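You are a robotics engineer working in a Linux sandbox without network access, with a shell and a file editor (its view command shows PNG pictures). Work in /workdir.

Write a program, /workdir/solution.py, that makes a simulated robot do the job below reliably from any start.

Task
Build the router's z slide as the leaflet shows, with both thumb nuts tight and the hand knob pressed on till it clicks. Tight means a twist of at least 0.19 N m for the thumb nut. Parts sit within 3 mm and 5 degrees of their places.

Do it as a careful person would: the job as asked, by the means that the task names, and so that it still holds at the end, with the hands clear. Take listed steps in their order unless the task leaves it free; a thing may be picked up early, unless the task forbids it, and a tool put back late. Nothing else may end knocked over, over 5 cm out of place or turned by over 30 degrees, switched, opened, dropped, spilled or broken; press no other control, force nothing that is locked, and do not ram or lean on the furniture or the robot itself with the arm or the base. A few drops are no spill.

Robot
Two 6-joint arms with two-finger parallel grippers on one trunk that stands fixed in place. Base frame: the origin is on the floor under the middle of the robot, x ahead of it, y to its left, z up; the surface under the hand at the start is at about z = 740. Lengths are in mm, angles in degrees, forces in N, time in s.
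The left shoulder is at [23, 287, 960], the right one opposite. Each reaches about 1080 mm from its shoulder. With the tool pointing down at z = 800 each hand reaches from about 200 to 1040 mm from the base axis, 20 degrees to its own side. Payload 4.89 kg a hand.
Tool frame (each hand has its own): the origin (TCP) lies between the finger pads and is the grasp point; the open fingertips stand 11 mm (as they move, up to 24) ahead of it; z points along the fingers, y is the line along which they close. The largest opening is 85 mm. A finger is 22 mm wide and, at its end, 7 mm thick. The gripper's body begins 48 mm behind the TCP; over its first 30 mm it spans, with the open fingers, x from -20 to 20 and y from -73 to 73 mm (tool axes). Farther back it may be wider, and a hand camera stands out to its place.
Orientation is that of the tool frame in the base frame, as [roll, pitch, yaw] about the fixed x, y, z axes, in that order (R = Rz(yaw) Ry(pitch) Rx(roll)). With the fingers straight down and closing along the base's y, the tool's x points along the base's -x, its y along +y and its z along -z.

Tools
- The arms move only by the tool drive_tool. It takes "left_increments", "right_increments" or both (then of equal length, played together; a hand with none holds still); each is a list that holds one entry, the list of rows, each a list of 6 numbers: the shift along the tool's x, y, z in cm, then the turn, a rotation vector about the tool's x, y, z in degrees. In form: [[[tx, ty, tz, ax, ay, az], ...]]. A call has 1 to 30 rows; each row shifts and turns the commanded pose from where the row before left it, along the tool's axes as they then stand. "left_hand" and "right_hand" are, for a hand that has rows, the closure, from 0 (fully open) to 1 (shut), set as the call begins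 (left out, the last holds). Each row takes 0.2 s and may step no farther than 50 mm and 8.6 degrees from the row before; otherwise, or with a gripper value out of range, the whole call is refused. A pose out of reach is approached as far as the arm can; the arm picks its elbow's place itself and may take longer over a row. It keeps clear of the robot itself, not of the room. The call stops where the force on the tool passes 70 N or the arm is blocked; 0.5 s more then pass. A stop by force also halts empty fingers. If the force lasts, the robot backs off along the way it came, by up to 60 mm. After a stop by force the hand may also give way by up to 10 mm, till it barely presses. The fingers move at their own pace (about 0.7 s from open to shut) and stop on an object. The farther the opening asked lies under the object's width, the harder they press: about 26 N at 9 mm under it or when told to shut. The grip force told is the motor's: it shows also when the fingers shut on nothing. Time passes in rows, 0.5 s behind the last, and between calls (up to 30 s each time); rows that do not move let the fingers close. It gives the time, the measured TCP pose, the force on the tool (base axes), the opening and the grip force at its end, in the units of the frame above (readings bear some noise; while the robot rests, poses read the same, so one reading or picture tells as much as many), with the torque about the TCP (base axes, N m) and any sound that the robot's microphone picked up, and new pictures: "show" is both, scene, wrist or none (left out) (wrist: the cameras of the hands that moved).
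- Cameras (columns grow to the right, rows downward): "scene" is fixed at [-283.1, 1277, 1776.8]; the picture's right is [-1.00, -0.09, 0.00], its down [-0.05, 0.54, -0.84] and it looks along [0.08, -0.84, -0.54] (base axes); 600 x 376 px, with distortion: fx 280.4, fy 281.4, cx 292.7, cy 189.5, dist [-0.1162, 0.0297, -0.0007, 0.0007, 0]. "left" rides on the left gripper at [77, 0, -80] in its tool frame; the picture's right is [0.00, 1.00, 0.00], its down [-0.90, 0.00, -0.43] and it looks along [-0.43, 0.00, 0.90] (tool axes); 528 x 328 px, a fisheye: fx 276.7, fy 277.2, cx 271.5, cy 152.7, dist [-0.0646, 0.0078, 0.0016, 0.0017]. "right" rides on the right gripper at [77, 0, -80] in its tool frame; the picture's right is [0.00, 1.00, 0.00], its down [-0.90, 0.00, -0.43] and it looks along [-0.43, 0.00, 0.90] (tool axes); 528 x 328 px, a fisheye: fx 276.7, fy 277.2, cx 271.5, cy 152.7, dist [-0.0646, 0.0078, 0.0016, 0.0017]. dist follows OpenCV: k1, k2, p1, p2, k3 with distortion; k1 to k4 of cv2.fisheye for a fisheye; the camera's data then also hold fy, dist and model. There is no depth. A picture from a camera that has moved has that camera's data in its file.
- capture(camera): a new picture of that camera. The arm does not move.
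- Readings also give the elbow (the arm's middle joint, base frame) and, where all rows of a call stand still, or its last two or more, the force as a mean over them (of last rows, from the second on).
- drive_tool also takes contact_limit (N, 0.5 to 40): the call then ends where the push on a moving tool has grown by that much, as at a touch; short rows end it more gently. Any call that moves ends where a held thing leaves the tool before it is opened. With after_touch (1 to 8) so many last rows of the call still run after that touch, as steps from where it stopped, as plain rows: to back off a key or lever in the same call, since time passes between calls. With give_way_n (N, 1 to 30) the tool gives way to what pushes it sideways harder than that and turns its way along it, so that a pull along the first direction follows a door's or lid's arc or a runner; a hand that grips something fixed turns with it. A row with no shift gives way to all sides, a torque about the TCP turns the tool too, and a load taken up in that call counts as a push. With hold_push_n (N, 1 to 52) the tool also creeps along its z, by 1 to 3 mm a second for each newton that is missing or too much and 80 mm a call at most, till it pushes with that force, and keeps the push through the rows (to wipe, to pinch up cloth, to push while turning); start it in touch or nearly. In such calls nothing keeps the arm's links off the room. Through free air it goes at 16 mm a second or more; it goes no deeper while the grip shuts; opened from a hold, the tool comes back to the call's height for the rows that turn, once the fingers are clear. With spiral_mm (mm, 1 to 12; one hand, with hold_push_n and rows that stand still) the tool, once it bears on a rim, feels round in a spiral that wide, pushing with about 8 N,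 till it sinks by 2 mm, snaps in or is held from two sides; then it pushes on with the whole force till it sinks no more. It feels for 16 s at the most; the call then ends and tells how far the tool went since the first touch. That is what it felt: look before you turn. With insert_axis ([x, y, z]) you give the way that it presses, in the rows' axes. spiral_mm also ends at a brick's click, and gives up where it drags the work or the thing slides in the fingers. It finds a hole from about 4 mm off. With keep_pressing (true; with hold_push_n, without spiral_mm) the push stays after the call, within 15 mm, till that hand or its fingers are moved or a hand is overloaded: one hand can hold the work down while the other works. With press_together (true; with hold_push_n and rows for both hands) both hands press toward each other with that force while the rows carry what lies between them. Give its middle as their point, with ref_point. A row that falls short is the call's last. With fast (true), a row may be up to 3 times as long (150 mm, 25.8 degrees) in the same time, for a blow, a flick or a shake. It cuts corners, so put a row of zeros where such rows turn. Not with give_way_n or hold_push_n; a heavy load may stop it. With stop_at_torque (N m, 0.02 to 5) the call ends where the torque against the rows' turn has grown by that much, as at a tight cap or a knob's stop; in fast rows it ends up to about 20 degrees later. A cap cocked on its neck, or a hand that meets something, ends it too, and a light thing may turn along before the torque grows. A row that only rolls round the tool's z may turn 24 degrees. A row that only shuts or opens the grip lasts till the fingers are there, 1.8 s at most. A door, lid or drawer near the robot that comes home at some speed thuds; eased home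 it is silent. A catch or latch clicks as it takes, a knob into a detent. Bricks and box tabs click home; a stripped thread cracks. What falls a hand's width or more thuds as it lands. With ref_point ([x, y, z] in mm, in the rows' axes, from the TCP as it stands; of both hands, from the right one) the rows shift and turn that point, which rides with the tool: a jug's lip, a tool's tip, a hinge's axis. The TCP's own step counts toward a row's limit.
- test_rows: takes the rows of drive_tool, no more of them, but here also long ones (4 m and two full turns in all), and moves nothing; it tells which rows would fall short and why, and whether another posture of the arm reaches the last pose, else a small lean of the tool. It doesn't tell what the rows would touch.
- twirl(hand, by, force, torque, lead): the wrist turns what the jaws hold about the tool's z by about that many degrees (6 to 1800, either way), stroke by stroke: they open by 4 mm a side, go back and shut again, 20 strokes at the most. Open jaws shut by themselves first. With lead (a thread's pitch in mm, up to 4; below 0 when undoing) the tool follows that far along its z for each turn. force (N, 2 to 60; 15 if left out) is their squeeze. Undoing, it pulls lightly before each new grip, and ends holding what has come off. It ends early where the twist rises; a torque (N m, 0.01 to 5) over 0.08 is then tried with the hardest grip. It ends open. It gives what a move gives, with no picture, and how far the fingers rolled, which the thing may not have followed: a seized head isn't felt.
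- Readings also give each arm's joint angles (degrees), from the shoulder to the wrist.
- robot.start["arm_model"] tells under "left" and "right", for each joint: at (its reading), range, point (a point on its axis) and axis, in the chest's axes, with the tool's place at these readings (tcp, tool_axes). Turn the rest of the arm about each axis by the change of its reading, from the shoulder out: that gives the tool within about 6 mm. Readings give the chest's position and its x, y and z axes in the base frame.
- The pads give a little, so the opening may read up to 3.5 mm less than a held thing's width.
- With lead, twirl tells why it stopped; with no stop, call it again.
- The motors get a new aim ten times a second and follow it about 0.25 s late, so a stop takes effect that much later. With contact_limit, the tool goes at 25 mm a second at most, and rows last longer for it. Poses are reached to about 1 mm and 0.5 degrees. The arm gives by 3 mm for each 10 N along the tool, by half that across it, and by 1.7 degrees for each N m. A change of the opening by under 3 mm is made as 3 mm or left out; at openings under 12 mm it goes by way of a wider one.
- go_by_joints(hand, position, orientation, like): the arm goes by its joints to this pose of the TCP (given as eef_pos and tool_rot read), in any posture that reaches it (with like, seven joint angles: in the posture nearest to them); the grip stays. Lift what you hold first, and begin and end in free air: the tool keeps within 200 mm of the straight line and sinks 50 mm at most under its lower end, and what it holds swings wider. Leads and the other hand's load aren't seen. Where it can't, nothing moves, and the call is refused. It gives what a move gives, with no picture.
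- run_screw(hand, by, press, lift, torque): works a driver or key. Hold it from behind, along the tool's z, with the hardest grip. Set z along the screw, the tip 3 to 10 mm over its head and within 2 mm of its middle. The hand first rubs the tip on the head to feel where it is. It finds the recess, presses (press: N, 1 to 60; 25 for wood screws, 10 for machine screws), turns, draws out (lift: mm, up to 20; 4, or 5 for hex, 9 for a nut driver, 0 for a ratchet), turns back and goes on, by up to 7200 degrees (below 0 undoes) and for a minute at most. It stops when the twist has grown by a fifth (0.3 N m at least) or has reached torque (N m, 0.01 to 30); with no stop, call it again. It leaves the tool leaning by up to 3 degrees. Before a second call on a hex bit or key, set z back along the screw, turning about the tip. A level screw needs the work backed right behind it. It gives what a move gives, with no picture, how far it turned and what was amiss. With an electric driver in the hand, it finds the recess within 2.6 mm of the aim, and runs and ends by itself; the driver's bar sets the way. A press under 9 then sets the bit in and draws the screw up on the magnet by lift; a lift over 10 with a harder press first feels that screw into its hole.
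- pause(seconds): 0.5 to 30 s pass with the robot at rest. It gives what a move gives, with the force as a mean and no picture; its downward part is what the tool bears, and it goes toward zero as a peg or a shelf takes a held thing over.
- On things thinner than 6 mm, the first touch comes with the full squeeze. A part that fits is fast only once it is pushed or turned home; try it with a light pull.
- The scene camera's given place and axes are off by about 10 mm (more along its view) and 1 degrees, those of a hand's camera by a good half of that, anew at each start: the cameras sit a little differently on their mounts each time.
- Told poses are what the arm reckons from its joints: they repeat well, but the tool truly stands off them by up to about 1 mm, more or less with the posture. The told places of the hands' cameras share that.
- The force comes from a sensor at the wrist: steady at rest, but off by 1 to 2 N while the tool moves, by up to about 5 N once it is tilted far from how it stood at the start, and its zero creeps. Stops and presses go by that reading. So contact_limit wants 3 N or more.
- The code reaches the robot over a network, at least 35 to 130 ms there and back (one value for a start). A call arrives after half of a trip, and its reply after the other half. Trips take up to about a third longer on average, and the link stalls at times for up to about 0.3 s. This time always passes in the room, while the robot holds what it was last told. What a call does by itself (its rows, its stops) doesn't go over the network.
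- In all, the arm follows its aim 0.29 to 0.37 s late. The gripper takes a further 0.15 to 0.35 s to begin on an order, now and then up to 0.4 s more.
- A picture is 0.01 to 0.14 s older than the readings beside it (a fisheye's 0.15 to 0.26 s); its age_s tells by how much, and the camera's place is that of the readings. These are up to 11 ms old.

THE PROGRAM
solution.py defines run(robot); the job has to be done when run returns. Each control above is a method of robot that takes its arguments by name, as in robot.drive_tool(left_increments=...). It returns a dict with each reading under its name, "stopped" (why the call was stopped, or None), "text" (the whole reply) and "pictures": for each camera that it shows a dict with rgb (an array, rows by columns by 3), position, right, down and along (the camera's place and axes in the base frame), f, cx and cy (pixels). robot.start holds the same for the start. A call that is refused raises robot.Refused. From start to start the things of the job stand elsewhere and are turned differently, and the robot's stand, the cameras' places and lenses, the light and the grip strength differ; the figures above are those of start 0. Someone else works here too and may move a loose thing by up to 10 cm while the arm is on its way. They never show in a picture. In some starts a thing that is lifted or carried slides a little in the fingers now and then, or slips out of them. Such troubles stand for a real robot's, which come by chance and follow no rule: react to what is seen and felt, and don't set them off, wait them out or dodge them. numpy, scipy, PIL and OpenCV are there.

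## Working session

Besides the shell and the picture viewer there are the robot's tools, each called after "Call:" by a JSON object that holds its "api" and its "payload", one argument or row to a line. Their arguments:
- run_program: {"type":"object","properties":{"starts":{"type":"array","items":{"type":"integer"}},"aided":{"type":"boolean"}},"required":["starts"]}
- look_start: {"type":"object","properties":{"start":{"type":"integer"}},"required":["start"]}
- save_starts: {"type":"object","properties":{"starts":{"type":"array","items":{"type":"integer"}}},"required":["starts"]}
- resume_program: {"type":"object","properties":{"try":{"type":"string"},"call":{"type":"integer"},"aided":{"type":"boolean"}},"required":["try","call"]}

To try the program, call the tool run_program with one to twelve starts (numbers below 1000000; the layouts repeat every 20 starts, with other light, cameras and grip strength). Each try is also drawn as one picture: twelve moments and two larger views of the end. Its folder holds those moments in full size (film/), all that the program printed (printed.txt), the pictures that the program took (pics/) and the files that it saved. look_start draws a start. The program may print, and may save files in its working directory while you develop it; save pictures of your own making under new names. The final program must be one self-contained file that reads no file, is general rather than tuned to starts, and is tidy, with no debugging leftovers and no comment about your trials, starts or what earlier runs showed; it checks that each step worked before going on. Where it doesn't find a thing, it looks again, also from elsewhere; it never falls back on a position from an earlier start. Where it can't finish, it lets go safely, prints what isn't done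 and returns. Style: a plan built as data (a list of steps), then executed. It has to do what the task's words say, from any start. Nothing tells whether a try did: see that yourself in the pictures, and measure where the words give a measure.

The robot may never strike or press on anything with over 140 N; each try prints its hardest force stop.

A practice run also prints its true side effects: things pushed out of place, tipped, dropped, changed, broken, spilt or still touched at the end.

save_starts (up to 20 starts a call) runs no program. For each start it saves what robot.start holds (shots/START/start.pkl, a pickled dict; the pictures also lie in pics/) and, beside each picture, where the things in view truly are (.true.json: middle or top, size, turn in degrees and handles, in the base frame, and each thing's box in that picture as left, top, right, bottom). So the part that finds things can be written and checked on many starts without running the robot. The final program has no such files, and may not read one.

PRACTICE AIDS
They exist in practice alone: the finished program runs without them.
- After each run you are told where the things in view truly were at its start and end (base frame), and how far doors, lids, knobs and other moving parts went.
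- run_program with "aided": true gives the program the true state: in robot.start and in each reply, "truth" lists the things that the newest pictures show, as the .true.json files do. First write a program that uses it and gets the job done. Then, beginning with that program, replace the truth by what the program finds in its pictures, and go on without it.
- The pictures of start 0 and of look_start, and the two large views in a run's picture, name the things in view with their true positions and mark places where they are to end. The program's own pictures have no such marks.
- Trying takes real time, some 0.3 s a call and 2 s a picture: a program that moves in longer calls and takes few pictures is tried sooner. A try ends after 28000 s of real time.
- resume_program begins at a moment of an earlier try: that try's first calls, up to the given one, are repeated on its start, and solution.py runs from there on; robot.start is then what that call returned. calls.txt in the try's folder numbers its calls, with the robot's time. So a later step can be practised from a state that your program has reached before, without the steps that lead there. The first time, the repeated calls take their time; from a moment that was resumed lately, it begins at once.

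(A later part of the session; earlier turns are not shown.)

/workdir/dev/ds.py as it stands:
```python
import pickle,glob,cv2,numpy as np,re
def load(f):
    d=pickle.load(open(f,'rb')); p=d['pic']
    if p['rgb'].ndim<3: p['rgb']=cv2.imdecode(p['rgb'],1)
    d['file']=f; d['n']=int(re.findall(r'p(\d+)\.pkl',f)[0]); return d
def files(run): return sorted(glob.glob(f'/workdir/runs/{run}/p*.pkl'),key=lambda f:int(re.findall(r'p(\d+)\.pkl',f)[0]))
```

```bash
cd /workdir && cat src/d_job.py
```

```text
# ---------------------------------------------------------------- choosing how to move a part

# pick, place: poses of the hand.      gap: opening of the jaws on the way to the part.
# aside: how far off the middle of the pads the part is taken.
# final: whether the place is the part's own, or only a stop on the way.
Move = namedtuple("Move", "arm pick gap aside place final cost")
YAWS = np.arange(-172.5, 173, 7.5)


def lean_of(part, yaw):
    """The pitch by which the part's axis leans, as a hand at this yaw sees it."""
    axis = part.rot[:, 2] @ about_z(yaw)
    return np.degrees(np.arctan2(-axis[0], axis[2]))


def grasp_pose(part, yaw, pitch, aside=0):
    """The pose in which a hand with this yaw and pitch takes the part."""
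    grip, axes = GRIPS[part.kind], tool_axes(yaw, pitch)
    if not 40 < part.tilt < 140:
        up = part.rot[:, 2] * np.sign(part.rot[2, 2])
        tips = part.pos + up * (part.half_height - grip.depth)
        tips[2] += 11 * abs(np.sin(np.radians(pitch - lean_of(part, yaw))))
    else:
        middle = part.at([0, 0, part.half_height - grip.station])
        lowest = part.points[:, 2].min() + 1.2 + 11 * abs(np.sin(np.radians(pitch)))
        tips = middle + axes[:, 2] * min(6, (middle[2] - lowest) / -axes[2, 2])
    return np.r_[tips + aside * about_z(yaw)[:, 0] - tip_ahead(grip.width) * axes[:, 2], yaw, pitch]


def grasps(part, room):
    """All ways to take the part, as (pose, gap, aside, cost)."""
    width = GRIPS[part.kind].width
    if spin_of(part):
        along = heading(part.rot[:, 2 if part.is_round else 0]) % 180
        yaws = (along, along - 180)
    else:
        yaws = YAWS
    pitches = (0, 8, -8, 16, -16, 24, -24) if part.tilt < 8 else range(-60, 37, 4)
    clouds = {gap: hand_cloud(gap) for gap in (width + 12, width + 6)}
    for yaw, pitch, aside in product(yaws, pitches, (0, 5, -5)):
        pose = grasp_pose(part, yaw, pitch, aside)
        clear, gap = max((room.clearance(pose, cloud), gap) for gap, cloud in clouds.items())
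        if clear:
            askew = abs(pitch - lean_of(part, yaw)) if part.tilt < 40 else 0
            yield pose, gap, aside, (12 / clear + askew / GRIPS[part.kind].depth * 2 + abs(yaw) / 120
                                     + (gap < width + 12) + abs(aside))


def held_in(part, pose):
    """The part in the tool frame, once the jaws have shut on it at the pose."""
    held = part.seen_from(pose[:3], tool_axes(*pose[3:]))
    held.pos[1] = 0
    square_up = np.cross(held.rot[:, 2], [0, 1, 0]) * -held.rot[1, 2]
    held.rot = Rotation.from_rotvec(square_up).as_matrix() @ held.rot
    return held


def pose_to_put(held, middle, yaw, pitch):
    return np.r_[middle - tool_axes(yaw, pitch) @ held.pos, yaw, pitch]


def approach_of(step):
    """How far over its seat the part's lower end is level with what it meets first."""
    return step.mouth + max(solid.high for solid in SHAPES[step.part]) - step.seat


def hover_over(pick, kind):
    return raised(pick, min(GRIPS[kind].depth, 12) + 30)


class Chooser:
    """Finds the best arm, grasp and way of putting for a part."""

    def __init__(self, arms, part, step, others, failed=()):
        self.arms, self.part, self.step, self.others, self.failed = arms, part, step, others, failed
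        self.room = Room(self.others)
        self.cloud = hand_cloud(GRIPS[part.kind].width + 7)
        self.grasps = list(grasps(part, self.room))
        self.spot = self.free_spot()

    def best(self):
        """Straight to its place if that can be done, else turned upright on the table, else only shifted."""
        part, ways = self.part, []
        if self.step and (part.tilt < 40 or part.kind in HEIGHT_IN_RACK):
            ways.append((self.put_in_place, self.upright))
        if part.kind not in HEIGHT_IN_RACK:
            ways.append((self.put_on_table, self.upright))
        if part.tilt > 40:
            ways.append((self.put_on_table, lambda lean: [0]))
        for put, turns in ways:
            moves = sorted(self.moves(put, turns), key=lambda move: move.cost)
            for move in moves[:5] + moves[5::len(moves) // 12 + 1]:
                if self.has_ways(move):
                    return move
        return None

    def moves(self, put, turns):
        part, places = self.part, {}
        for arm, (pick, gap, aside, cost) in product(self.arms, self.grasps):
            if not (arm.reaches(pick) and arm.reaches(hover_over(pick, part.kind))):
                continue
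            cost += abs(part.pos[1] - 250 * arm.sign) / 400 + 4 * sum(np.abs(pick - pose).max() < 20 for pose in self.failed)
            for pitch in pick[4] + np.array(turns(lean_of(part, pick[3]))):
                key = arm.side, pick[4], aside, round(pitch), spin_of(part) and round(pick[3] / 180)
                if key not in places and -62 < pitch < 38:
                    places[key] = list(put(arm, held_in(part, pick), pitch))
                for place, more in places.get(key, []):
                    yield Move(arm, pick, gap, aside, place, put == self.put_in_place,
                               cost + more + abs(pitch) / 6 + abs(place[3] - pick[3]) / 150)

    def has_ways(self, move):
        """Whether the hand can get to the part, on with it, and away again."""
        arm, empty = move.arm, hand_cloud(85)
        placed = held_in(self.part, move.pick).carried_by(move.place[:3], tool_axes(*move.place[3:]))
        if Room([*self.others, placed]).route(arm, raised(move.place, 30), arm.home, self.cloud) is None:
            return False
        if Room([*self.others, self.part]).route(arm, arm.pose, hover_over(move.pick, self.part.kind), empty) is None:
            return False
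        laden = np.vstack([self.cloud, held_in(self.part, move.pick).points])
        over = raised(move.place, approach_of(self.step) + 12 if move.final else 20)
        return self.room.route(arm, move.pick, over, laden) is not None

    @staticmethod
    def upright(lean):
        """The changes of pitch that stand the part up, or lay it down if it is upside down."""
        return [-lean] if abs(lean) < 135 else [90, -90]

    def put_in_place(self, arm, held, pitch):
        step = self.step
        if step.then == "tighten" and (abs(pitch) > 3 or abs(held.pos[0]) > 2):
            return
        for yaw in YAWS if held.is_round else heading(arm.base.rot[:, 0]) + np.array([-90, 90]):
            pose = pose_to_put(held, seated(step, arm.base).pos, yaw, pitch)
            short = max(self.room.floor(pose, self.cloud) - pose[2], 0)
            if short <= step.slack + 0.5 and arm.reaches(raised(pose, max(approach_of(step) + 25, TABLE + 195 - pose[2]))):
                yield pose, short / 8 + 12 / max(self.room.clearance(raised(pose, short), self.cloud), 1)

    def put_on_table(self, arm, held, pitch):
        """A part that is put down lying is best taken again with its top towards the robot."""
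        for yaw in YAWS[1::2] if held.is_round else (-90, 0, 90):
            turned = held.carried_by(0, tool_axes(yaw, pitch))
            pose = pose_to_put(held, np.r_[self.spot, TABLE + turned.pos[2] - turned.points[:, 2].min()], yaw, pitch)
            short = max(self.room.floor(pose, np.vstack([self.cloud, held.points])) - pose[2], 0)
            if short < 9 and arm.reaches(pose) and arm.reaches(raised(pose, 50)):
                yield pose, (short / 2 + 12 / max(self.room.clearance(raised(pose, short), self.cloud), 1)
                             + abs(yaw) / 120 + 30 * (turned.rot[0, 2] + np.sin(np.radians(turned.tilt))))

    def free_spot(self):
        """The most open place on the table before the base that both arms reach."""
        base = self.arms[0].base
        taken = np.vstack([thing.points[:, :2] for thing in self.others])
        spots = [np.array([base.pos[0] - back, y]) for back in range(100, 201, 10) for y in range(-200, 261, 10)]
        spots = [spot for spot in spots if all(arm.reaches(np.r_[spot, TABLE + 120, 0, 0]) for arm in self.arms)]
        return max(spots, key=lambda spot: min(np.linalg.norm(taken - spot, axis=1).min(), 110)
                   - 0.05 * np.linalg.norm(spot - base.pos[:2] + [150, 0]))


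# ---------------------------------------------------------------- doing the job

# Where a part that catches on a rim is tried next, along the tool's x and y.
PECKS = sorted([(x + y % 2 / 2, 0.87 * y) for x, y in product(range(-7, 8), range(-2, 3))
                if np.hypot((x + y % 2 / 2) / 3, y) < 2.25], key=lambda peck: np.hypot(peck[0] / 1.3, peck[1]))


class Job:
    def __init__(self, robot):
        self.robot = robot
        self.bench = Bench(robot)
        self.eyes = Eyes(self.bench)
        self.failed_picks = []
        self.last_move = None

    # -- taking a part

    def move_for(self, part, step=None):
        return Chooser(self.bench.arms, part, step, self.bench.things(but=part), self.failed_picks).best()

    def choose(self, step):
        """Finds a part for the step, and the move that brings it on; or a loose part that is in its way."""
        for _ in range(3):
            barred = []
            for part in self.eyes.each(step.part, self.turn_of):
                move = self.move_for(part, step)
                if move:
                    return part, move
                barred.append(part)
            for part, other in product(barred, self.bench.loose_parts):
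                if other.kind not in (part.kind, *HEIGHT_IN_RACK) and np.linalg.norm(other.pos - part.pos) < 80:
                    other = self.eyes.check_on(other)
                    move = other and self.move_for(other)
                    if move:
                        return other, move
            self.eyes.survey()
        raise Mishap(f"no {step.part} was found that a hand can take")

    def make_room(self):
        """Moves those parts to an open place that would be hard to get at once the slide has grown."""
        base = self.bench.fixtures["base"]
        for step in {step.part: step for step in PLAN[3:] if step.part not in HEIGHT_IN_RACK}.values():
            done = PLAN[:PLAN.index(step)]
            for part in self.bench.loose_parts:
                if part.kind == step.part and np.linalg.norm(part.pos - base.pos) < 170:
                    left = [thing for thing in self.bench.things(but=part) if thing.kind not in {other.part for other in done}]
                    later = Chooser(self.bench.arms, part, step, left + [seated(other, base) for other in done]).best()
                    if not (later and later.final):
                        self.shift(part)

    def shift(self, lead):
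        try:
            part = self.eyes.check_on(lead)
            move = part and self.move_for(part)
            if move:
                self.take(part, move)
                self.set_down(move.arm, move.place)
        except Mishap as mishap:
            print(f"Making room: {mishap}")
            self.free_hands()
            self.eyes.survey()

    def turn_of(self, part):
        """Parts near the base go first, before it grows tall; parts that were hard to take go last."""
        failures = sum(np.linalg.norm((pick[:3] - part.pos)[:2]) < 30 for pick in self.failed_picks)
        return failures, np.linalg.norm(part.pos - self.bench.fixtures["base"].pos)

    def take(self, part, move):
        arm, grip = move.arm, GRIPS[part.kind]
        self.bench.travel(arm, hover_over(move.pick, part.kind), move.gap)
        self.eyes.confirm(arm, part)
        yaw = move.pick[3]
        if spin_of(part):
            yaw += (heading(part.rot[:, 2 if part.is_round else 0]) - yaw + 90) % 180 - 90
        pick = grasp_pose(part, yaw, move.pick[4], move.aside)
        self.last_move = move._replace(pick=pick)
        self.failed_picks.append(pick)
        arm.move(raised(hover_over(pick, part.kind), -8))
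        if not arm.feel_down(pick[2], limit=7, step=4) and arm.pose[2] > pick[2] + 1.5:
            raise Mishap(f"the fingers met something on the way down to the {part.kind}")
        held = held_in(part, np.r_[arm.pose[:2], arm.pos[2], pick[3:]])
        arm.set_opening(grip.squeeze)
        arm.held = held
        self.bench.parts.remove(part)
        self.check_hold(arm)
        self.failed_picks.pop()

    @staticmethod
    def holds(arm):
        grip = GRIPS[arm.held.kind]
        return max(grip.width - 4.5, grip.squeeze + 0.5) < arm.opening < grip.width + 2

    def check_hold(self, arm):
        if not self.holds(arm):
            raise Mishap(f"the jaws do not hold the {arm.held.kind}")

    @staticmethod
    def let_go(arm):
        """Opens the jaws a little. Returns the part as it was held."""
        part, arm.held = arm.held.carried_by(arm.pos, arm.rot), None
        arm.set_opening(GRIPS[part.kind].width + 7)
        return part

    def set_down(self, arm, place):
        self.bench.travel(arm, raised(place, 20))
        self.check_hold(arm)
        floor = Room(self.bench.things()).floor(place, hand_cloud(arm.opening))
        arm.feel_down(max(place[2] - 6, floor), limit=4)
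        self.bench.parts.append(self.let_go(arm))
        arm.rise(30)

    # -- fitting a part

    def bring(self, step):
        """Brings a part to the step's place, if need be with stops on the table. Returns the arm that is there."""
        for _ in range(5):
            part, move = self.choose(step)
            self.take(part, move)
            if move.final:
                self.put_in(move.arm, step, *move.place[3:])
                return move.arm
            self.set_down(move.arm, move.place)
        raise Mishap(f"the {step.part} could not be brought into a good place to take it")

    def put_in(self, arm, step, yaw, pitch):
        """Sets the held part on its place. Where it does not go in, the hand lifts it and looks again."""
        seat, approach = seated(step, arm.base).pos, approach_of(step)
        for _ in range(3):
            self.bench.travel(arm, raised(pose_to_put(arm.held, seat, yaw, pitch), approach + 14))
            self.check_hold(arm)
            self.eyes.check_held(arm)
            self.check_hold(arm)
            if step.then != "tighten" and arm.held.half_height > 10:
                pitch -= lean_of(arm.held.carried_by(0, tool_axes(yaw, pitch)), yaw)
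            goal = pose_to_put(arm.held, seat, yaw, pitch)
            arm.move(raised(goal, approach + 5))
            floor = Room(self.bench.things()).floor(goal, hand_cloud(GRIPS[step.part].width + 7))
            if self.work_in(arm, max(goal[2] - 3, floor), goal[2] + step.slack + 1) or arm.pose[2] < goal[2] + approach - 8:
                self.let_go(arm)
                return
            arm.rise(14)
        raise Mishap(f"the {step.part} does not go in")

    @staticmethod
    def work_in(arm, lowest, enough):
        """Sinks towards the height lowest, and feels about where the part catches above enough."""
        for _ in range(3):
            if arm.feel_down(lowest) or arm.pose[2] < enough:
                return True
            arm.drive(STILL, hold_push_n=10, spiral_mm=5, insert_axis=(-arm.aim_rot[2]).tolist())
            arm.take_measured_pose()
            if arm.pose[2] < max(enough, lowest):
                return True
        return False

    def reach_for(self, step, part):
        """Brings an open hand to a part that is in its place already. Returns its arm."""
        room, gap = Room(self.bench.things()), GRIPS[part.kind].width + 7
        poses = [(arm, grasp_pose(part, yaw, 0)) for arm in self.bench.arms for yaw in (YAWS if part.is_round else (-90, 90))]
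        poses = [(arm, pose) for arm, pose in poses if arm.reaches(raised(pose, approach_of(step) + 25))]
        if not poses:
            raise Mishap(f"no hand reaches the {step.part}")
        arm, pose = max(poses, key=lambda entry: room.clearance(raised(entry[1], step.slack + 1), hand_cloud(gap)))
        self.bench.parts.append(part)
        try:
            self.bench.travel(arm, raised(pose, approach_of(step) + 25), gap)
        finally:
            self.bench.parts.remove(part)
        arm.feel_down(max(pose[2], room.floor(pose, hand_cloud(gap))), step=4)
        return arm

    def press(self, arm, part, force):
        """Presses on the part with the fingertips. Returns how far it stands proud."""
        shaft = GRIPS[part.kind].shaft
        opening = shaft + 4 if shaft else 0
        yaw, pitch = arm.pose[3:]
        tips = part.at([0, 0, part.half_height + 11 * abs(np.sin(np.radians(pitch)))])
        touch = np.r_[tips - tip_ahead(opening) * tool_axes(yaw, pitch)[:, 2], yaw, pitch]
        arm.rise(max(GRIPS[part.kind].depth + 5, touch[2] + 10 - arm.pose[2]))
        arm.move(np.r_[touch[:2], arm.pose[2:]], opening=opening)
        arm.set_opening(opening)
        arm.feel_down(touch[2] - 2.5 - 0.4 * force, limit=force, step=1)
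        proud = arm.pos[2] - touch[2]
        arm.rise(10)
        return proud

    def tamp(self, arm, part):
        for force in (6, 14):
            proud = self.press(arm, part, force)
            if abs(proud) < 2.3:
                return
        raise Mishap(f"the {part.kind} is felt {proud:.0f} mm over its seat")

    def click(self, arm, part):
        arm.link.heard = ""
        for force in (30, 40):
            proud = self.press(arm, part, force)
            if "snap" in arm.link.heard or "click" in arm.link.heard:
                return
        raise Mishap(f"the {part.kind} does not click, {proud:.0f} mm over its seat")

    def tighten(self, arm, part):
        yaw = arm.pose[3]
        for _ in range(6):
            text = arm.link.call("twirl", hand=arm.side, by=1800, lead=1.0, torque=0.3)["text"]
            arm.take_measured_pose()
            if "torque asked" in text or "hold nothing" in text:
                break
        arm.rise(20)
        arm.move(np.r_[arm.pose[:3], yaw, 0])
        if "torque asked" not in text:
            raise Mishap(f"the {part.kind} does not get tight")
        part.pos[2] -= NUT_RUN
        self.tamp(arm, part)

    # -- the steps

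    def do(self, step):
        """Does one step. After a mishap it looks at how things stand, and goes on from there."""
        arm = None
        for attempt in range(8):
            try:
                if attempt:
                    arm = self.resume(step)
                arm = arm or self.bring(step)
                part = seated(step, arm.base)
                if step.then != "let slide":
                    if abs(arm.pose[4]) > 10:
                        arm = self.reach_for(step, part)
                    {"tamp": self.tamp, "tighten": self.tighten, "click": self.click}[step.then](arm, part)
                seen = self.eyes.over_seat(step)
                if seen is None or abs(seen.pos[2] - part.pos[2]) > 3:
                    raise Mishap(f"the {step.part} is not seen in its place")
                part.fitted = True
                self.bench.parts.append(part)
                return
            except Mishap as mishap:
                print(f"{step.name}: {mishap}")
                self.free_hands()
        raise Mishap("too many tries")

    def resume(self, step):
        """Returns an arm at the step's part if that is in its place; else it takes stock of the loose parts."""
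        part = self.eyes.over_seat(step)
        if part and part.pos[2] < TABLE + step.seat + 2.5:
            return self.reach_for(step, part)
        if part:
            self.bench.parts = [other for other in self.bench.parts if other.fitted or other.kind != part.kind] + [part]
        else:
            self.eyes.survey()
        return None

    def free_hands(self):
        """Puts what is still held back where it came from, and lifts the hands off."""
        for arm in self.bench.arms:
            if arm.held and self.holds(arm):
                try:
                    self.set_down(arm, self.last_move.pick)
                except Mishap as mishap:
                    print(f"Putting back: {mishap}")
            if arm.held:
                self.let_go(arm)

    def run(self):
        todo = list(PLAN)
        try:
            self.eyes.get_bearings(self.robot.start["pictures"])
            self.make_room()
            while todo:
                self.do(todo[0])
                todo.pop(0)
        except Mishap as mishap:
            print(f"Stopped: {mishap}. Not done: {', '.join(step.name for step in todo)}.")
        for arm in self.bench.arms:
            try:
                self.bench.park(arm)
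            except Mishap as mishap:
                print(f"The {arm.side} hand is not clear: {mishap}.")
        if not todo:
            print("The z slide is built.")


def run(robot):
    Job(robot).run()
```

```bash
cd /workdir && cat dev/logger.py && cat sm.sh && cat dev/L.sh && cat dev/off.py
```

```text
class _Log:
    def __init__(s, robot):
        s._r = robot; s.start = robot.start; s.Refused = robot.Refused; s._f = open('log.txt', 'w'); s._n = 0; s._truth = None
    def __getattr__(s, name):
        def call(**kw):
            import pickle, sys
            r = getattr(s._r, name)(**kw); s._n += 1; s._truth = r.get('truth') or s._truth
            side = 'left' if 'left_increments' in kw or kw.get('hand') == 'left' or kw.get('camera') == 'left' else 'right'
            a = {k: v for k, v in kw.items() if not k.endswith('increments') and k not in ('hand', 'camera') and v is not None}
            if side + '_increments' in kw:
                rows = np.array(kw[side + '_increments'][0]); a['d'] = (rows[:, :3].sum(0) * 10).round(1).tolist(); a['n'] = len(rows)
            x = [x for x in r['text'].split('\n') if not x.startswith(('left_', 'right_', 'chest', 'clock')) and 'joints allow' not in x]
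            x = ' '.join(x).replace("the force on the tool changed by as much as was asked; the commanded pose now lies on the row's line, as far along as the tool got", 'TOUCH')
            g = lambda k: r.get(side + '_' + k)
            aa = ' '.join(f"{k.replace(side + '_', '')}={round(v, 2) if isinstance(v, float) else v}" for k, v in a.items())
            stack = []; f = sys._getframe(1)
            while f: stack.append(f.f_code.co_name); f = f.f_back
            stack = [n for n in stack if not n.startswith('<')]
            for c, p in r.get('pictures', {}).items():
                job = globals().get('_job'); arm = job and job.bench.arms[c == 'right']
                st = job and dict(held=arm.held and (arm.held.kind, arm.held.pos, arm.held.rot), mount=arm.mount, base=arm.base and (arm.base.pos, arm.base.rot), things=[(t.kind, t.pos, t.rot, t.fitted) for t in job.bench.things()], step=globals().get('_step'), arms={a.side: dict(pos=a.pos, rot=a.rot, opening=a.opening, held=a.held and (a.held.kind, a.held.pos, a.held.rot), base=a.base and a.base.pos) for a in job.bench.arms})
                p = dict(p, rgb=cv2.imencode('.png', p['rgb'])[1])
                pickle.dump(dict(pic=p, side=c, truth=r.get('truth'), state=st, by=stack[1:9], read={k: v for k, v in (arm.link.reply if arm else r).items() if k not in ('pictures', 'text', 'truth', 'arm_model')}), open(f'p{s._n}.pkl', 'wb'))
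            tr = ''
            if r.get('truth') and g('eef_pos'):
                t = min(r['truth'], key=lambda t: np.linalg.norm(np.array(t['centre']) - g('eef_pos') + [0, 0, 24]))
                if np.linalg.norm(np.array(t['centre']) - g('eef_pos')) < 90: tr = f" [{t['name'].split()[-1]} {[int(v) for v in t['centre']]} {t.get('yaw', 0):.0f}/{t.get('tilt')}]"
            if name == 'capture': s._f.write(f"{s._n} {side[0]} PIC {' '.join(stack[1:4])}\n")
            else: s._f.write(f"{s._n} {side[0]} {name[:5]} {aa} -> t={r.get('clock')} p={g('eef_pos')} r={g('tool_rot')} f={g('wrist_force')} w={g('grip_width')} g={g('grasp_force')}{tr} {x}\n".replace(', ', ','))
            s._f.flush()
            return r
        return call


def _spy(log):
    names = {'ball bearing': 'bearing', 'guide rod': 'rod', 'rubber buffer': 'buffer', 'flanged bush': 'bush', 'lead screw': 'screw', 'top bridge': 'bridge', 'thumb nut': 'nut', 'hand knob': 'knob'}
    def err(t):
        if t is None: return 'None'
        L = [x for x in log._truth or [] if names.get(x['name'], x['name']) == t.kind]
        s = f"{t.kind} {t.pos.round(1)} T{t.tilt:.0f}"
        if not L: return s
        x = min(L, key=lambda x: np.linalg.norm(x['centre'] - t.pos))
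        return s + f"/{x['tilt']} err {(t.pos - x['centre']).round(1)}"
    def wrap(cls, name, after, before=None):
        old = getattr(cls, name)
        def new(*a, **k):
            b = before(*a, **k) if before else None
            r = old(*a, **k); m = after(r, b, *a, **k)
            if m: print('  ' + m)
            return r
        setattr(cls, name, new)
    oldfit = fit_edges; last = {}
    def fit(*a, **k):
        last['q'] = r = oldfit(*a, **k); return r
    globals()['fit_edges'] = fit
    oldbest = best_of
    def best(*a):
        last['m'] = r = oldbest(*a); return r
    globals()['best_of'] = best
    def step(s, st): globals()['_step'] = tuple(st); print('STEP', st.name); last['m'] = Sighting(0, None)
    wrap(Job, 'do', lambda *a: '', step)
    wrap(Eyes, 'calibrate', lambda r, b, s, arm: f"ok CAL {arm.side} {arm.mount.round(1)} base {arm.base.pos.round(1)} q {last['q'][1]:.2f}")
    wrap(Eyes, 'sort_out', lambda r, b, s, v: f"ok SURVEY {len(s.bench.parts)} parts: " + ' '.join(f"{p.kind}{p.pos.round().astype(int).tolist()}T{p.tilt:.0f}".replace(' ', '') for p in s.bench.parts if not p.fitted) + ' doubt ' + ' '.join(p.kind for p in s.doubtful) + (f"\n  MISSING {15 - len(s.bench.parts)}" if len(s.bench.parts) != 15 else ''))
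    wrap(Eyes, 'examine', lambda r, b, s, lead: f"{'ok ' if r.merit > .45 else ''}EXAM {r.merit:.2f} {err(r.thing)}")
    wrap(Eyes, 'confirm', lambda r, b, s, arm, part: f"ok CONF q {last['q'][1]:.2f} shift {(part.pos - b).round(1)} {err(part)}", lambda s, arm, part: part.pos.copy())
    wrap(Eyes, 'check_held', lambda r, b, s, arm: f"{'ok ' if np.linalg.norm(arm.held.pos - b) < 1.6 else ''}HELD {(arm.held.pos - b).round(1)} m {last['m'].merit:.2f} {err(arm.held.carried_by(arm.pos, arm.rot))}", lambda s, arm: arm.held.pos.copy())
    wrap(Eyes, 'over_seat', lambda r, b, s, st: f"{'ok ' if r else ''}SEAT {last['m'].merit:.2f} dz {last['m'].thing and round(last['m'].thing.pos[2] - TABLE - st.seat, 1)} {err(r)}")
    wrap(Chooser, 'best', lambda m, b, s: f"{'ok ' if m.final else ''}MOVE {m.arm.side} pick {m.pick.round(1)} gap {m.gap} place {m.place.round(1)} final {m.final} cost {m.cost:.1f}" if m else 'NO MOVE')
    wrap(Job, 'press', lambda r, b, s, arm, part, f: f"{'ok ' if abs(r) < 1.8 else ''}PRESS {part.kind} {r:.1f}")
    oldw = Job.work_in
    def work(arm, lowest, enough):
        n = log._n; r = oldw(arm, lowest, enough); n = log._n - n
        print(f"  {'ok ' if n < 2 else ''}WORK {r} calls {n} left {arm.pose[2] - enough:.1f}"); return r
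    Job.work_in = staticmethod(work)


def run(robot):
    import builtins, traceback
    log = _Log(robot); old = builtins.print
    def both(*a, **k):
        old(*a, file=log._f); log._f.flush()
    globals()['print'] = both
    np.set_printoptions(suppress=True, precision=1, linewidth=200)
    try:
        _spy(log)
        globals()['_job'] = Job(log); globals().get('_main', Job.run)(_job)
    except Exception:
        both(traceback.format_exc()); old(traceback.format_exc()[-150:])
    finally:
        log._f.close()
#!/bin/bash
# summary of the logs of a run number
for d in /workdir/runs/$1*; do echo "== $(basename $d) $(grep -o ' t=[0-9]*' $d/log.txt | tail -1) calls $(grep -c '^[0-9]' $d/log.txt)"; awk '/^[0-9]/{n=$1; next} /^STEP/{s=$2 " " $3 " " $4; next} !/^  ok|WORK True calls [23] /{print n, (s?"["s"]":""), $0; s=""}' $d/log.txt | tr -s ' ' | cut -c1-${2:-150} | head -${3:-22}; done
L () 
{ 
    r=$1;
    shift;
    for n in "$@";
    do
        grep "^$n " runs/020_start$r/log.txt;
    done | sed 's/insert_axis=[^]]*]//; s/; the commanded pose.*//; s/approached as far as the arm can//' | cut -c1-${W:-215}
}
import sys,time; sys.path.insert(0,'/workdir/dev')
from ds import *
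src=''.join(open(f'/workdir/src/{n}.py').read() for n in ('a_data','b_arm','c_1view','c_2find'))
exec(compile(src,'src','exec'))
np.set_printoptions(suppress=True, precision=2, linewidth=200)
NAMES = {'ball bearing': 'bearing', 'guide rod': 'rod', 'rubber buffer': 'buffer', 'carriage': 'carriage', 'flanged bush': 'bush', 'lead screw': 'screw', 'top bridge': 'bridge', 'thumb nut': 'nut', 'spacer': 'spacer', 'hand knob': 'knob'}
def mkview(d,mount=None,side=None):
    class R: start=d['read'] if 'read' in d else d
    a=Arm(Link(R),side or d['side'])
    if mount is not None: a.mount=mount
    v=View(d['pic'] if 'pic' in d else d['pictures'][side],a); v.d=d; return v
PAL=np.zeros((256,3),np.uint8)
for b,c in ((1,(150,110,80)),(2,(120,180,220)),(4,(0,140,255)),(8,(0,0,255)),(16,(0,200,0)),(32,(255,0,0)),(64,(30,30,30)),(128,(230,230,230))): PAL[b]=c
def draw(v,things,sc=2,others=()):
    im=cv2.resize(v.rgb.astype(np.uint8)[...,::-1],None,fx=sc,fy=sc,interpolation=cv2.INTER_CUBIC)
    for t in things:
        P,_=visible_edges(t,v,others)
        for u in v.project(t.at(P)): cv2.circle(im,tuple(np.round(((u+.5)*sc-.5)*16).astype(int)),14,(255,0,255),-1,cv2.LINE_AA,4)
    return im
def mont(ims,cols,name='a'):
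    while len(ims)%cols: ims.append(ims[0]*0)
    cv2.imwrite(f'/workdir/v/{name}.png',np.vstack([np.hstack(ims[i:i+cols]) for i in range(0,len(ims),cols)]))
RUNS=['013_start2']+[f'014_start{s}' for s in (0,3,4,5,6,7,8,9)]
def survey_views(run):
    M=pickle.load(open('/workdir/dev/mounts.pkl','rb'))
    D=[load(f) for f in files(run)[:14]]; D=[d for d in D if d['by'][1]=='get_bearings']
    V=[mkview(d,M[run,d['side']][0]) for d in D]
    base=Thing('base',(M[run,'left'][1]+M[run,'right'][1])/2,M[run,'left'][2])
    T={(t['name'],tuple(t['centre'])):t for d in D for t in d['truth']}
    return V,base,list(T.values()),D[0]['state']['base'][0]
def fixtures_of(V,base):
    known=[base]
    for k in ('board','rack','leaflet'):
        m=Map(V,known,base.pos[:2],(320,420),3)
        sc,t=m.best([resting(k,y) for y in (range(-90,90,4) if k!='leaflet' else range(-40,41,3))],square(base.pos,[280,300]))
        if k!='leaflet': t,q=fit_edges(t,V,[5,5,.01,.01,.01,4],known,reaches=(6,4,3,2))
        known.append(t)
    return known
def nearest(T,t):
    L=[x for x in T if NAMES.get(x['name'])==t.kind]
    if not L: return None,np.full(3,999.)
    x=min(L,key=lambda x:np.linalg.norm(x['centre']-t.pos)); return x,t.pos-x['centre']
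def pairs(run):
    M=pickle.load(open('/workdir/dev/mounts.pkl','rb')); D=[load(f) for f in files(run)]
    for a,b in zip(D,D[1:]):
        if a['by'][0]=='find' and b['by'][0]=='take':
            yield [mkview(d,M[run,d['side']][0]) for d in (a,b)],a,b
def things_of(d): return [Thing(*t) for t in d['state']['things']]
def lv(run,n):
    d=load(f'/workdir/runs/{run}/p{n}.pkl'); return mkview(d,d['state']['mount'])
def held_pics(runs):
    for run in runs:
        for f in files(run):
            d=pickle.load(open(f,'rb'))
            if 'check_held' in d['by']: yield run,lv(run,int(re.findall(r'p(\d+)\.pkl',f)[0]))
def held_sets(runs):
    """(run, n, own view, beside views, held, others, truth)"""
    for run in runs:
        prev=None
        for f in files(run):
            d=pickle.load(open(f,'rb')); n=int(re.findall(r'p(\d+)\.pkl',f)[0])
            if 'check_held' not in d['by']: prev=None; continue
            v=lv(run,n)
            if 'look_at' in d['by']: prev=v; continue
            A=d['state']['arms']; beside=[]
            if prev:
                prev.eye=prev.eye+A[d['side']]['base']-A[prev.d['side']]['base']; beside=[prev]
            yield run,n,v,beside,Thing(*d['state']['held']),v.arm.fingers+things_of(d),(d['truth'] or [])+((prev and prev.d['truth']) or [])
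            prev=None
```

```bash
cd /workdir && ./sm.sh 020 150 34
```

```text
== 020_start0  t=2167 calls 960
62 [lower bearing ] On the way to look: a pose was out of reach
103 [first guide rod] HELD [-0.5 -0.4 17.2] m 0.56 rod [794.3 -36.4 831.8] T1/0 err [ -0.7 -1.4 -16.2]
132 [second guide rod] second guide rod: stopped in row 24 (left hand): the held thing left the tool
141 SEAT 0.13 dz 15.2 None
167 NO MOVE
175 EXAM 0.04 rod [724.7 -27.8 742.3] T92/98 err [ 1.7 -21.8 -10.7]
184 MOVE right pick [691.7 -73.1 790.7 0. 0. ] gap 34 place [594.7 160. 790.6 0. -0. ] final False cost 3.9
191 second guide rod: stopped in row 7 (right hand): the held thing left the tool
200 SEAT 0.25 dz 18.1 None
229 EXAM 0.31 rod [723.7 -6.2 745.8] T90/98 err [ 0.7 -0.2 -7.2]
240 EXAM 0.00 rod [632.4 29.2 743.4] T87/98 err [-90.6 35.2 -9.6]
249 EXAM 0.00 rod [844.5 159.1 809.6] T2/0 err [ 49.5 193.1 -7.4]
274 EXAM 0.38 rod [727.2 -7.5 745. ] T90/98 err [ 4.2 -1.5 -8. ]
274 NO MOVE
284 NO MOVE
293 MOVE right pick [678.4 -42.3 790.6 0. 0. ] gap 34 place [594.7 160. 790.6 0. 0. ] final False cost 4.0
313 EXAM 0.39 rod [724.2 -5.7 746. ] T90/98 err [ 1.2 0.3 -7. ]
320 second guide rod: the fingers met something on the way down to the rod
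328 SEAT 0.16 dz 17.2 None
355 EXAM 0.41 rod [721.9 -7.6 743.1] T91/98 err [-1.1 -1.6 -9.9]
355 NO MOVE
364 EXAM 0.29 rod [724.6 -2.7 745.7] T93/98 err [ 1.6 3.3 -7.3]
372 EXAM 0.17 rod [726. -22.5 745.5] T91/98 err [ 3. -16.5 -7.5]
390 MISSING 1
404 second guide rod: the fingers met something on the way down to the rod
412 SEAT 0.13 dz 17.7 None
430 MISSING 1
437 EXAM 0.38 rod [727.6 -7.9 743.4] T93/98 err [ 4.6 -1.9 -9.6]
437 NO MOVE
448 EXAM 0.22 rod [846.6 212.9 808.3] T1/0 err [ 51.6 246.9 -8.7]
457 EXAM 0.05 rod [724.6 -49.7 800.5] T1/98 err [ 1.6 -43.7 47.5]
464 EXAM 0.13 rod [720.1 -11. 745. ] T90/98 err [-2.9 -5. -8. ]
490 EXAM 0.40 rod [726.2 -8.5 745. ] T90/98 err [ 3.2 -2.5 -8. ]
490 NO MOVE
== 020_start1  t=1305 calls 508
43 MOVE right pick [ 564.5 -117.9 770.4 90. 24. ] gap 38 place [ 423.4 -130. 770.4 0. 24. ] final False cost 14.7
52 MOVE right pick [ 564.6 -111.7 769.2 -90. -8. ] gap 38 place [ 436.2 -130. 769.2 0. -8. ] final False cost 12.6
385 [top bridge ] On the way to look: a pose was out of reach
389 HELD [-1.3 1. 3.8] m 0.71 bridge [592.1 1.1 922.5] T0/0 err [-1.9 0.1 -0.5]
465 [first thumb nut] first thumb nut: a pose was out of reach
467 On the way to look: a pose was out of reach
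468 On the way to look: a pose was out of reach
469 On the way to look: a pose was out of reach
470 On the way to look: a pose was out of reach
471 On the way to look: a pose was out of reach
472 On the way to look: a pose was out of reach
473 On the way to look: a pose was out of reach
474 On the way to look: a pose was out of reach
475 On the way to look: a pose was out of reach
476 On the way to look: a pose was out of reach
477 On the way to look: a pose was out of reach
478 On the way to look: a pose was out of reach
479 On the way to look: a pose was out of reach
480 On the way to look: a pose was out of reach
481 On the way to look: a pose was out of reach
482 On the way to look: a pose was out of reach
483 On the way to look: a pose was out of reach
484 On the way to look: a pose was out of reach
484 SEAT 0.72 dz 20.5 None
485 On the way to look: a pose was out of reach
486 On the way to look: a pose was out of reach
487 On the way to look: a pose was out of reach
488 On the way to look: a pose was out of reach
489 On the way to look: a pose was out of reach
490 On the way to look: a pose was out of reach
491 On the way to look: a pose was out of reach
492 On the way to look: a pose was out of reach
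493 On the way to look: a pose was out of reach
494 On the way to look: a pose was out of reach
== 020_start10  t=2488 calls 1158
45 MOVE right pick [924.1 0.4 770.1 15. 16. ] gap 38 place [677.8 100. 770. 0. 16. ] final False cost 11.0
51 MOVE right pick [924.6 -0.2 770. 22.5 16. ] gap 38 place [637.8 230. 770. 0. 16. ] final False cost 10.2
77 [lower bearing ] lower bearing: the jaws do not hold the bearing
89 SEAT 0.68 dz -12.9 None
209 [second guide rod] HELD [-1. -0.6 17.3] m 0.54 rod [844. 131. 831.7] T0/0 err [ 0. -1. -16.3]
221 second guide rod: the rod is not seen in its place
230 EXAM 0.42 rod [844.5 132.5 823.8] T0/0 err [-0.5 -1.5 6.8]
243 HELD [-0.1 0.1 8.7] m 0.55 rod [844.1 132.1 839.6] T3/0 err [-0.9 -1.9 -2.4]
248 WORK True calls 4 left -3.7
258 second guide rod: the rod is not seen in its place
267 EXAM 0.30 rod [844.3 132. 824.7] T1/0 err [-0.7 -2. 7.7]
275 EXAM 0.10 rod [ 817.4 -234.6 799.1] T1/0 err [ -27.6 -300.6 -17.9]
282 EXAM 0.07 rod [ 715.4 -233. 800.9] T1/0 err [-129.6 -299. -16.1]
294 EXAM 0.01 rod [1158.4 309.7 801.5] T4/0 err [313.4 175.7 -15.5]
303 EXAM 0.01 rod [1159.8 308.9 801.5] T4/0 err [314.8 174.9 -15.5]
321 MISSING 1
330 EXAM 0.06 rod [ 838.3 -249.5 799.8] T3/0 err [ -6.7 -315.5 -17.2]
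336 EXAM 0.17 rod [ 813. -247.9 800.9] T1/0 err [ -32. -313.9 -16.1]
345 EXAM 0.08 rod [678.2 370.8 801.4] T2/0 err [-166.8 236.8 -15.6]
365 MISSING 2
372 EXAM 0.04 rod [ 713.5 -226.4 801.4] T1/0 err [-131.5 -292.4 -15.6]
383 EXAM 0.28 rod [892.6 313.8 808.7] T2/0 err [ 47.6 179.8 -8.3]
392 EXAM 0.02 rod [696.3 378.4 745.3] T90/0 err [-148.7 244.4 -71.7]
402 EXAM 0.00 rod [667.5 366.1 744.8] T91/0 err [-177.5 232.1 -72.2]
420 MISSING 1
420 second guide rod: no rod was found that a hand can take
432 EXAM 0.34 rod [844.6 132.1 825. ] T0/0 err [-0.4 -1.9 8. ]
440 EXAM 0.16 rod [ 812.8 -239.7 800.8] T1/0 err [ -32.2 -305.7 -16.2]
450 NO MOVE
458 EXAM 0.00 rod [1172.5 274.1 745. ] T90/0 err [327.5 140.1 -72. ]
467 MOVE left pick [701.7 336.9 765.1 -56.8 0. ] gap 52 place [644.2 -40. 765. 0. 0. ] final False cost 4.6
488 EXAM 0.00 rod [701.2 316.5 745.5] T95/0 err [-143.8 182.5 -71.5]
510 MISSING 1
518 EXAM 0.23 rod [ 962.5 -173.7 744.9] T92/0 err [ 117.5 -239.7 -72.1]
== 020_start2  t=1889 calls 706
127 [second guide rod] second guide rod: stopped in row 24 (left hand): the held thing left the tool
136 SEAT 0.20 dz 14.5 None
154 MISSING 1
164 NO MOVE
171 EXAM 0.03 rod [743.1 159.8 809. ] T2/0 err [ 48.1 193.8 -8. ]
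180 EXAM 0.02 rod [538.1 94.7 744.8] T89/90 err [13.1 7.7 -0.2]
198 MISSING 1
321 [carriage ] carriage: stopped in row 12 (right hand): the held thing left the tool
330 SEAT 0.59 dz -44.0 None
505 [top bridge ] On the way to look: a pose was out of reach
706 [hand knob ] The z slide is built.
== 020_start3  t=3882 calls 810
103 [first guide rod] HELD [-2.3 -0.5 2. ] m 0.52 rod [794.7 11.7 846.9] T0/0 err [ 0.7 -2.3 -1.1]
170 [first buffer ] HELD [-2.7 -0.1 -1.6] m 0.42 buffer [794.8 11.6 898.1] T4/1 err [-0.2 -1.4 0.1]
200 [second buffer ] HELD [-2.7 -0.1 -1.3] m 0.46 buffer [794.8 79.4 897.9] T4/2 err [-0.2 -1.6 -0.1]
320 [lead screw ] EXAM 0.39 screw [844.7 263.1 814.8] T0/0 err [-0.3 -1.9 -1.2]
333 HELD [-0.2 -0.4 3.3] m 0.29 screw [794.5 48.4 890.4] T0/0 err [ 0.5 0.4 -4.6]
366 [top bridge ] On the way to look: a pose was out of reach
463 [second thumb nut] MOVE right pick [ 793.7 -280.4 767.9 75. 0. ] gap 38 place [604.3 160. 767.9 0. -0. ] final False cost 4.7
495 second thumb nut: stopped in row 5 (left hand): the held thing left the tool
503 SEAT 0.72 dz -145.5 None
554 second thumb nut: the nut does not get tight
567 second thumb nut: the nut does not get tight
582 second thumb nut: the nut does not get tight
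597 second thumb nut: the nut does not get tight
612 second thumb nut: the nut does not get tight
620 SEAT 0.43 dz -8.4 None
647 MOVE left pick [ 619.6 105.5 762.4 -130.7 -60. ] gap 38 place [594.9 160. 766.3 0. 30. ] final False cost 10.8
676 second thumb nut: stopped in row 5 (left hand): the held thing left the tool
684 SEAT 0.66 dz -145.5 None
810 [hand knob ] The z slide is built.
== 020_start8  t=206 calls 86
43 MOVE left pick [ 817.3 12.6 769.2 -165. 8. ] gap 38 place [540.1 30. 769.2 0. 8. ] final False cost 10.3
51 MOVE left pick [813.9 12.4 767.9 0. 0. ] gap 38 place [543.4 -90. 767.9 0. 0. ] final False cost 4.1
85 [lower bearing ] lower bearing: stopped in row 24 (right hand): the held thing left the tool
86 SEAT 0.72 dz -13.8 None
86 On the way to look: no way was found for the hand
86 On the way to look: no way was found for the hand
86 On the way to look: no way was found for the hand
86 On the way to look: no way was found for the hand
86 On the way to look: no way was found for the hand
86 On the way to look: no way was found for the hand
86 On the way to look: no way was found for the hand
86 On the way to look: no way was found for the hand
86 On the way to look: no way was found for the hand
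86 On the way to look: no way was found for the hand
86 On the way to look: no way was found for the hand
86 On the way to look: no way was found for the hand
86 On the way to look: no way was found for the hand
86 On the way to look: no way was found for the hand
86 On the way to look: no way was found for the hand
86 On the way to look: no way was found for the hand
86 On the way to look: no way was found for the hand
86 On the way to look: no way was found for the hand
86 On the way to look: no way was found for the hand
86 On the way to look: no way was found for the hand
86 On the way to look: no way was found for the hand
86 On the way to look: no way was found for the hand
86 On the way to look: no way was found for the hand
86 On the way to look: no way was found for the hand
86 Traceback (most recent call last):
86 File "solution.py", line 1683, in run
86 globals()['_job'] = Job(log); globals().get('_main', Job.run)(_job)
86 ~~~~~~~~~~~~~~~~~~~~~~~~~~~~~~~^^^^^^
86 File "solution.py", line 1581, in run
86 self.do(todo[0])
```

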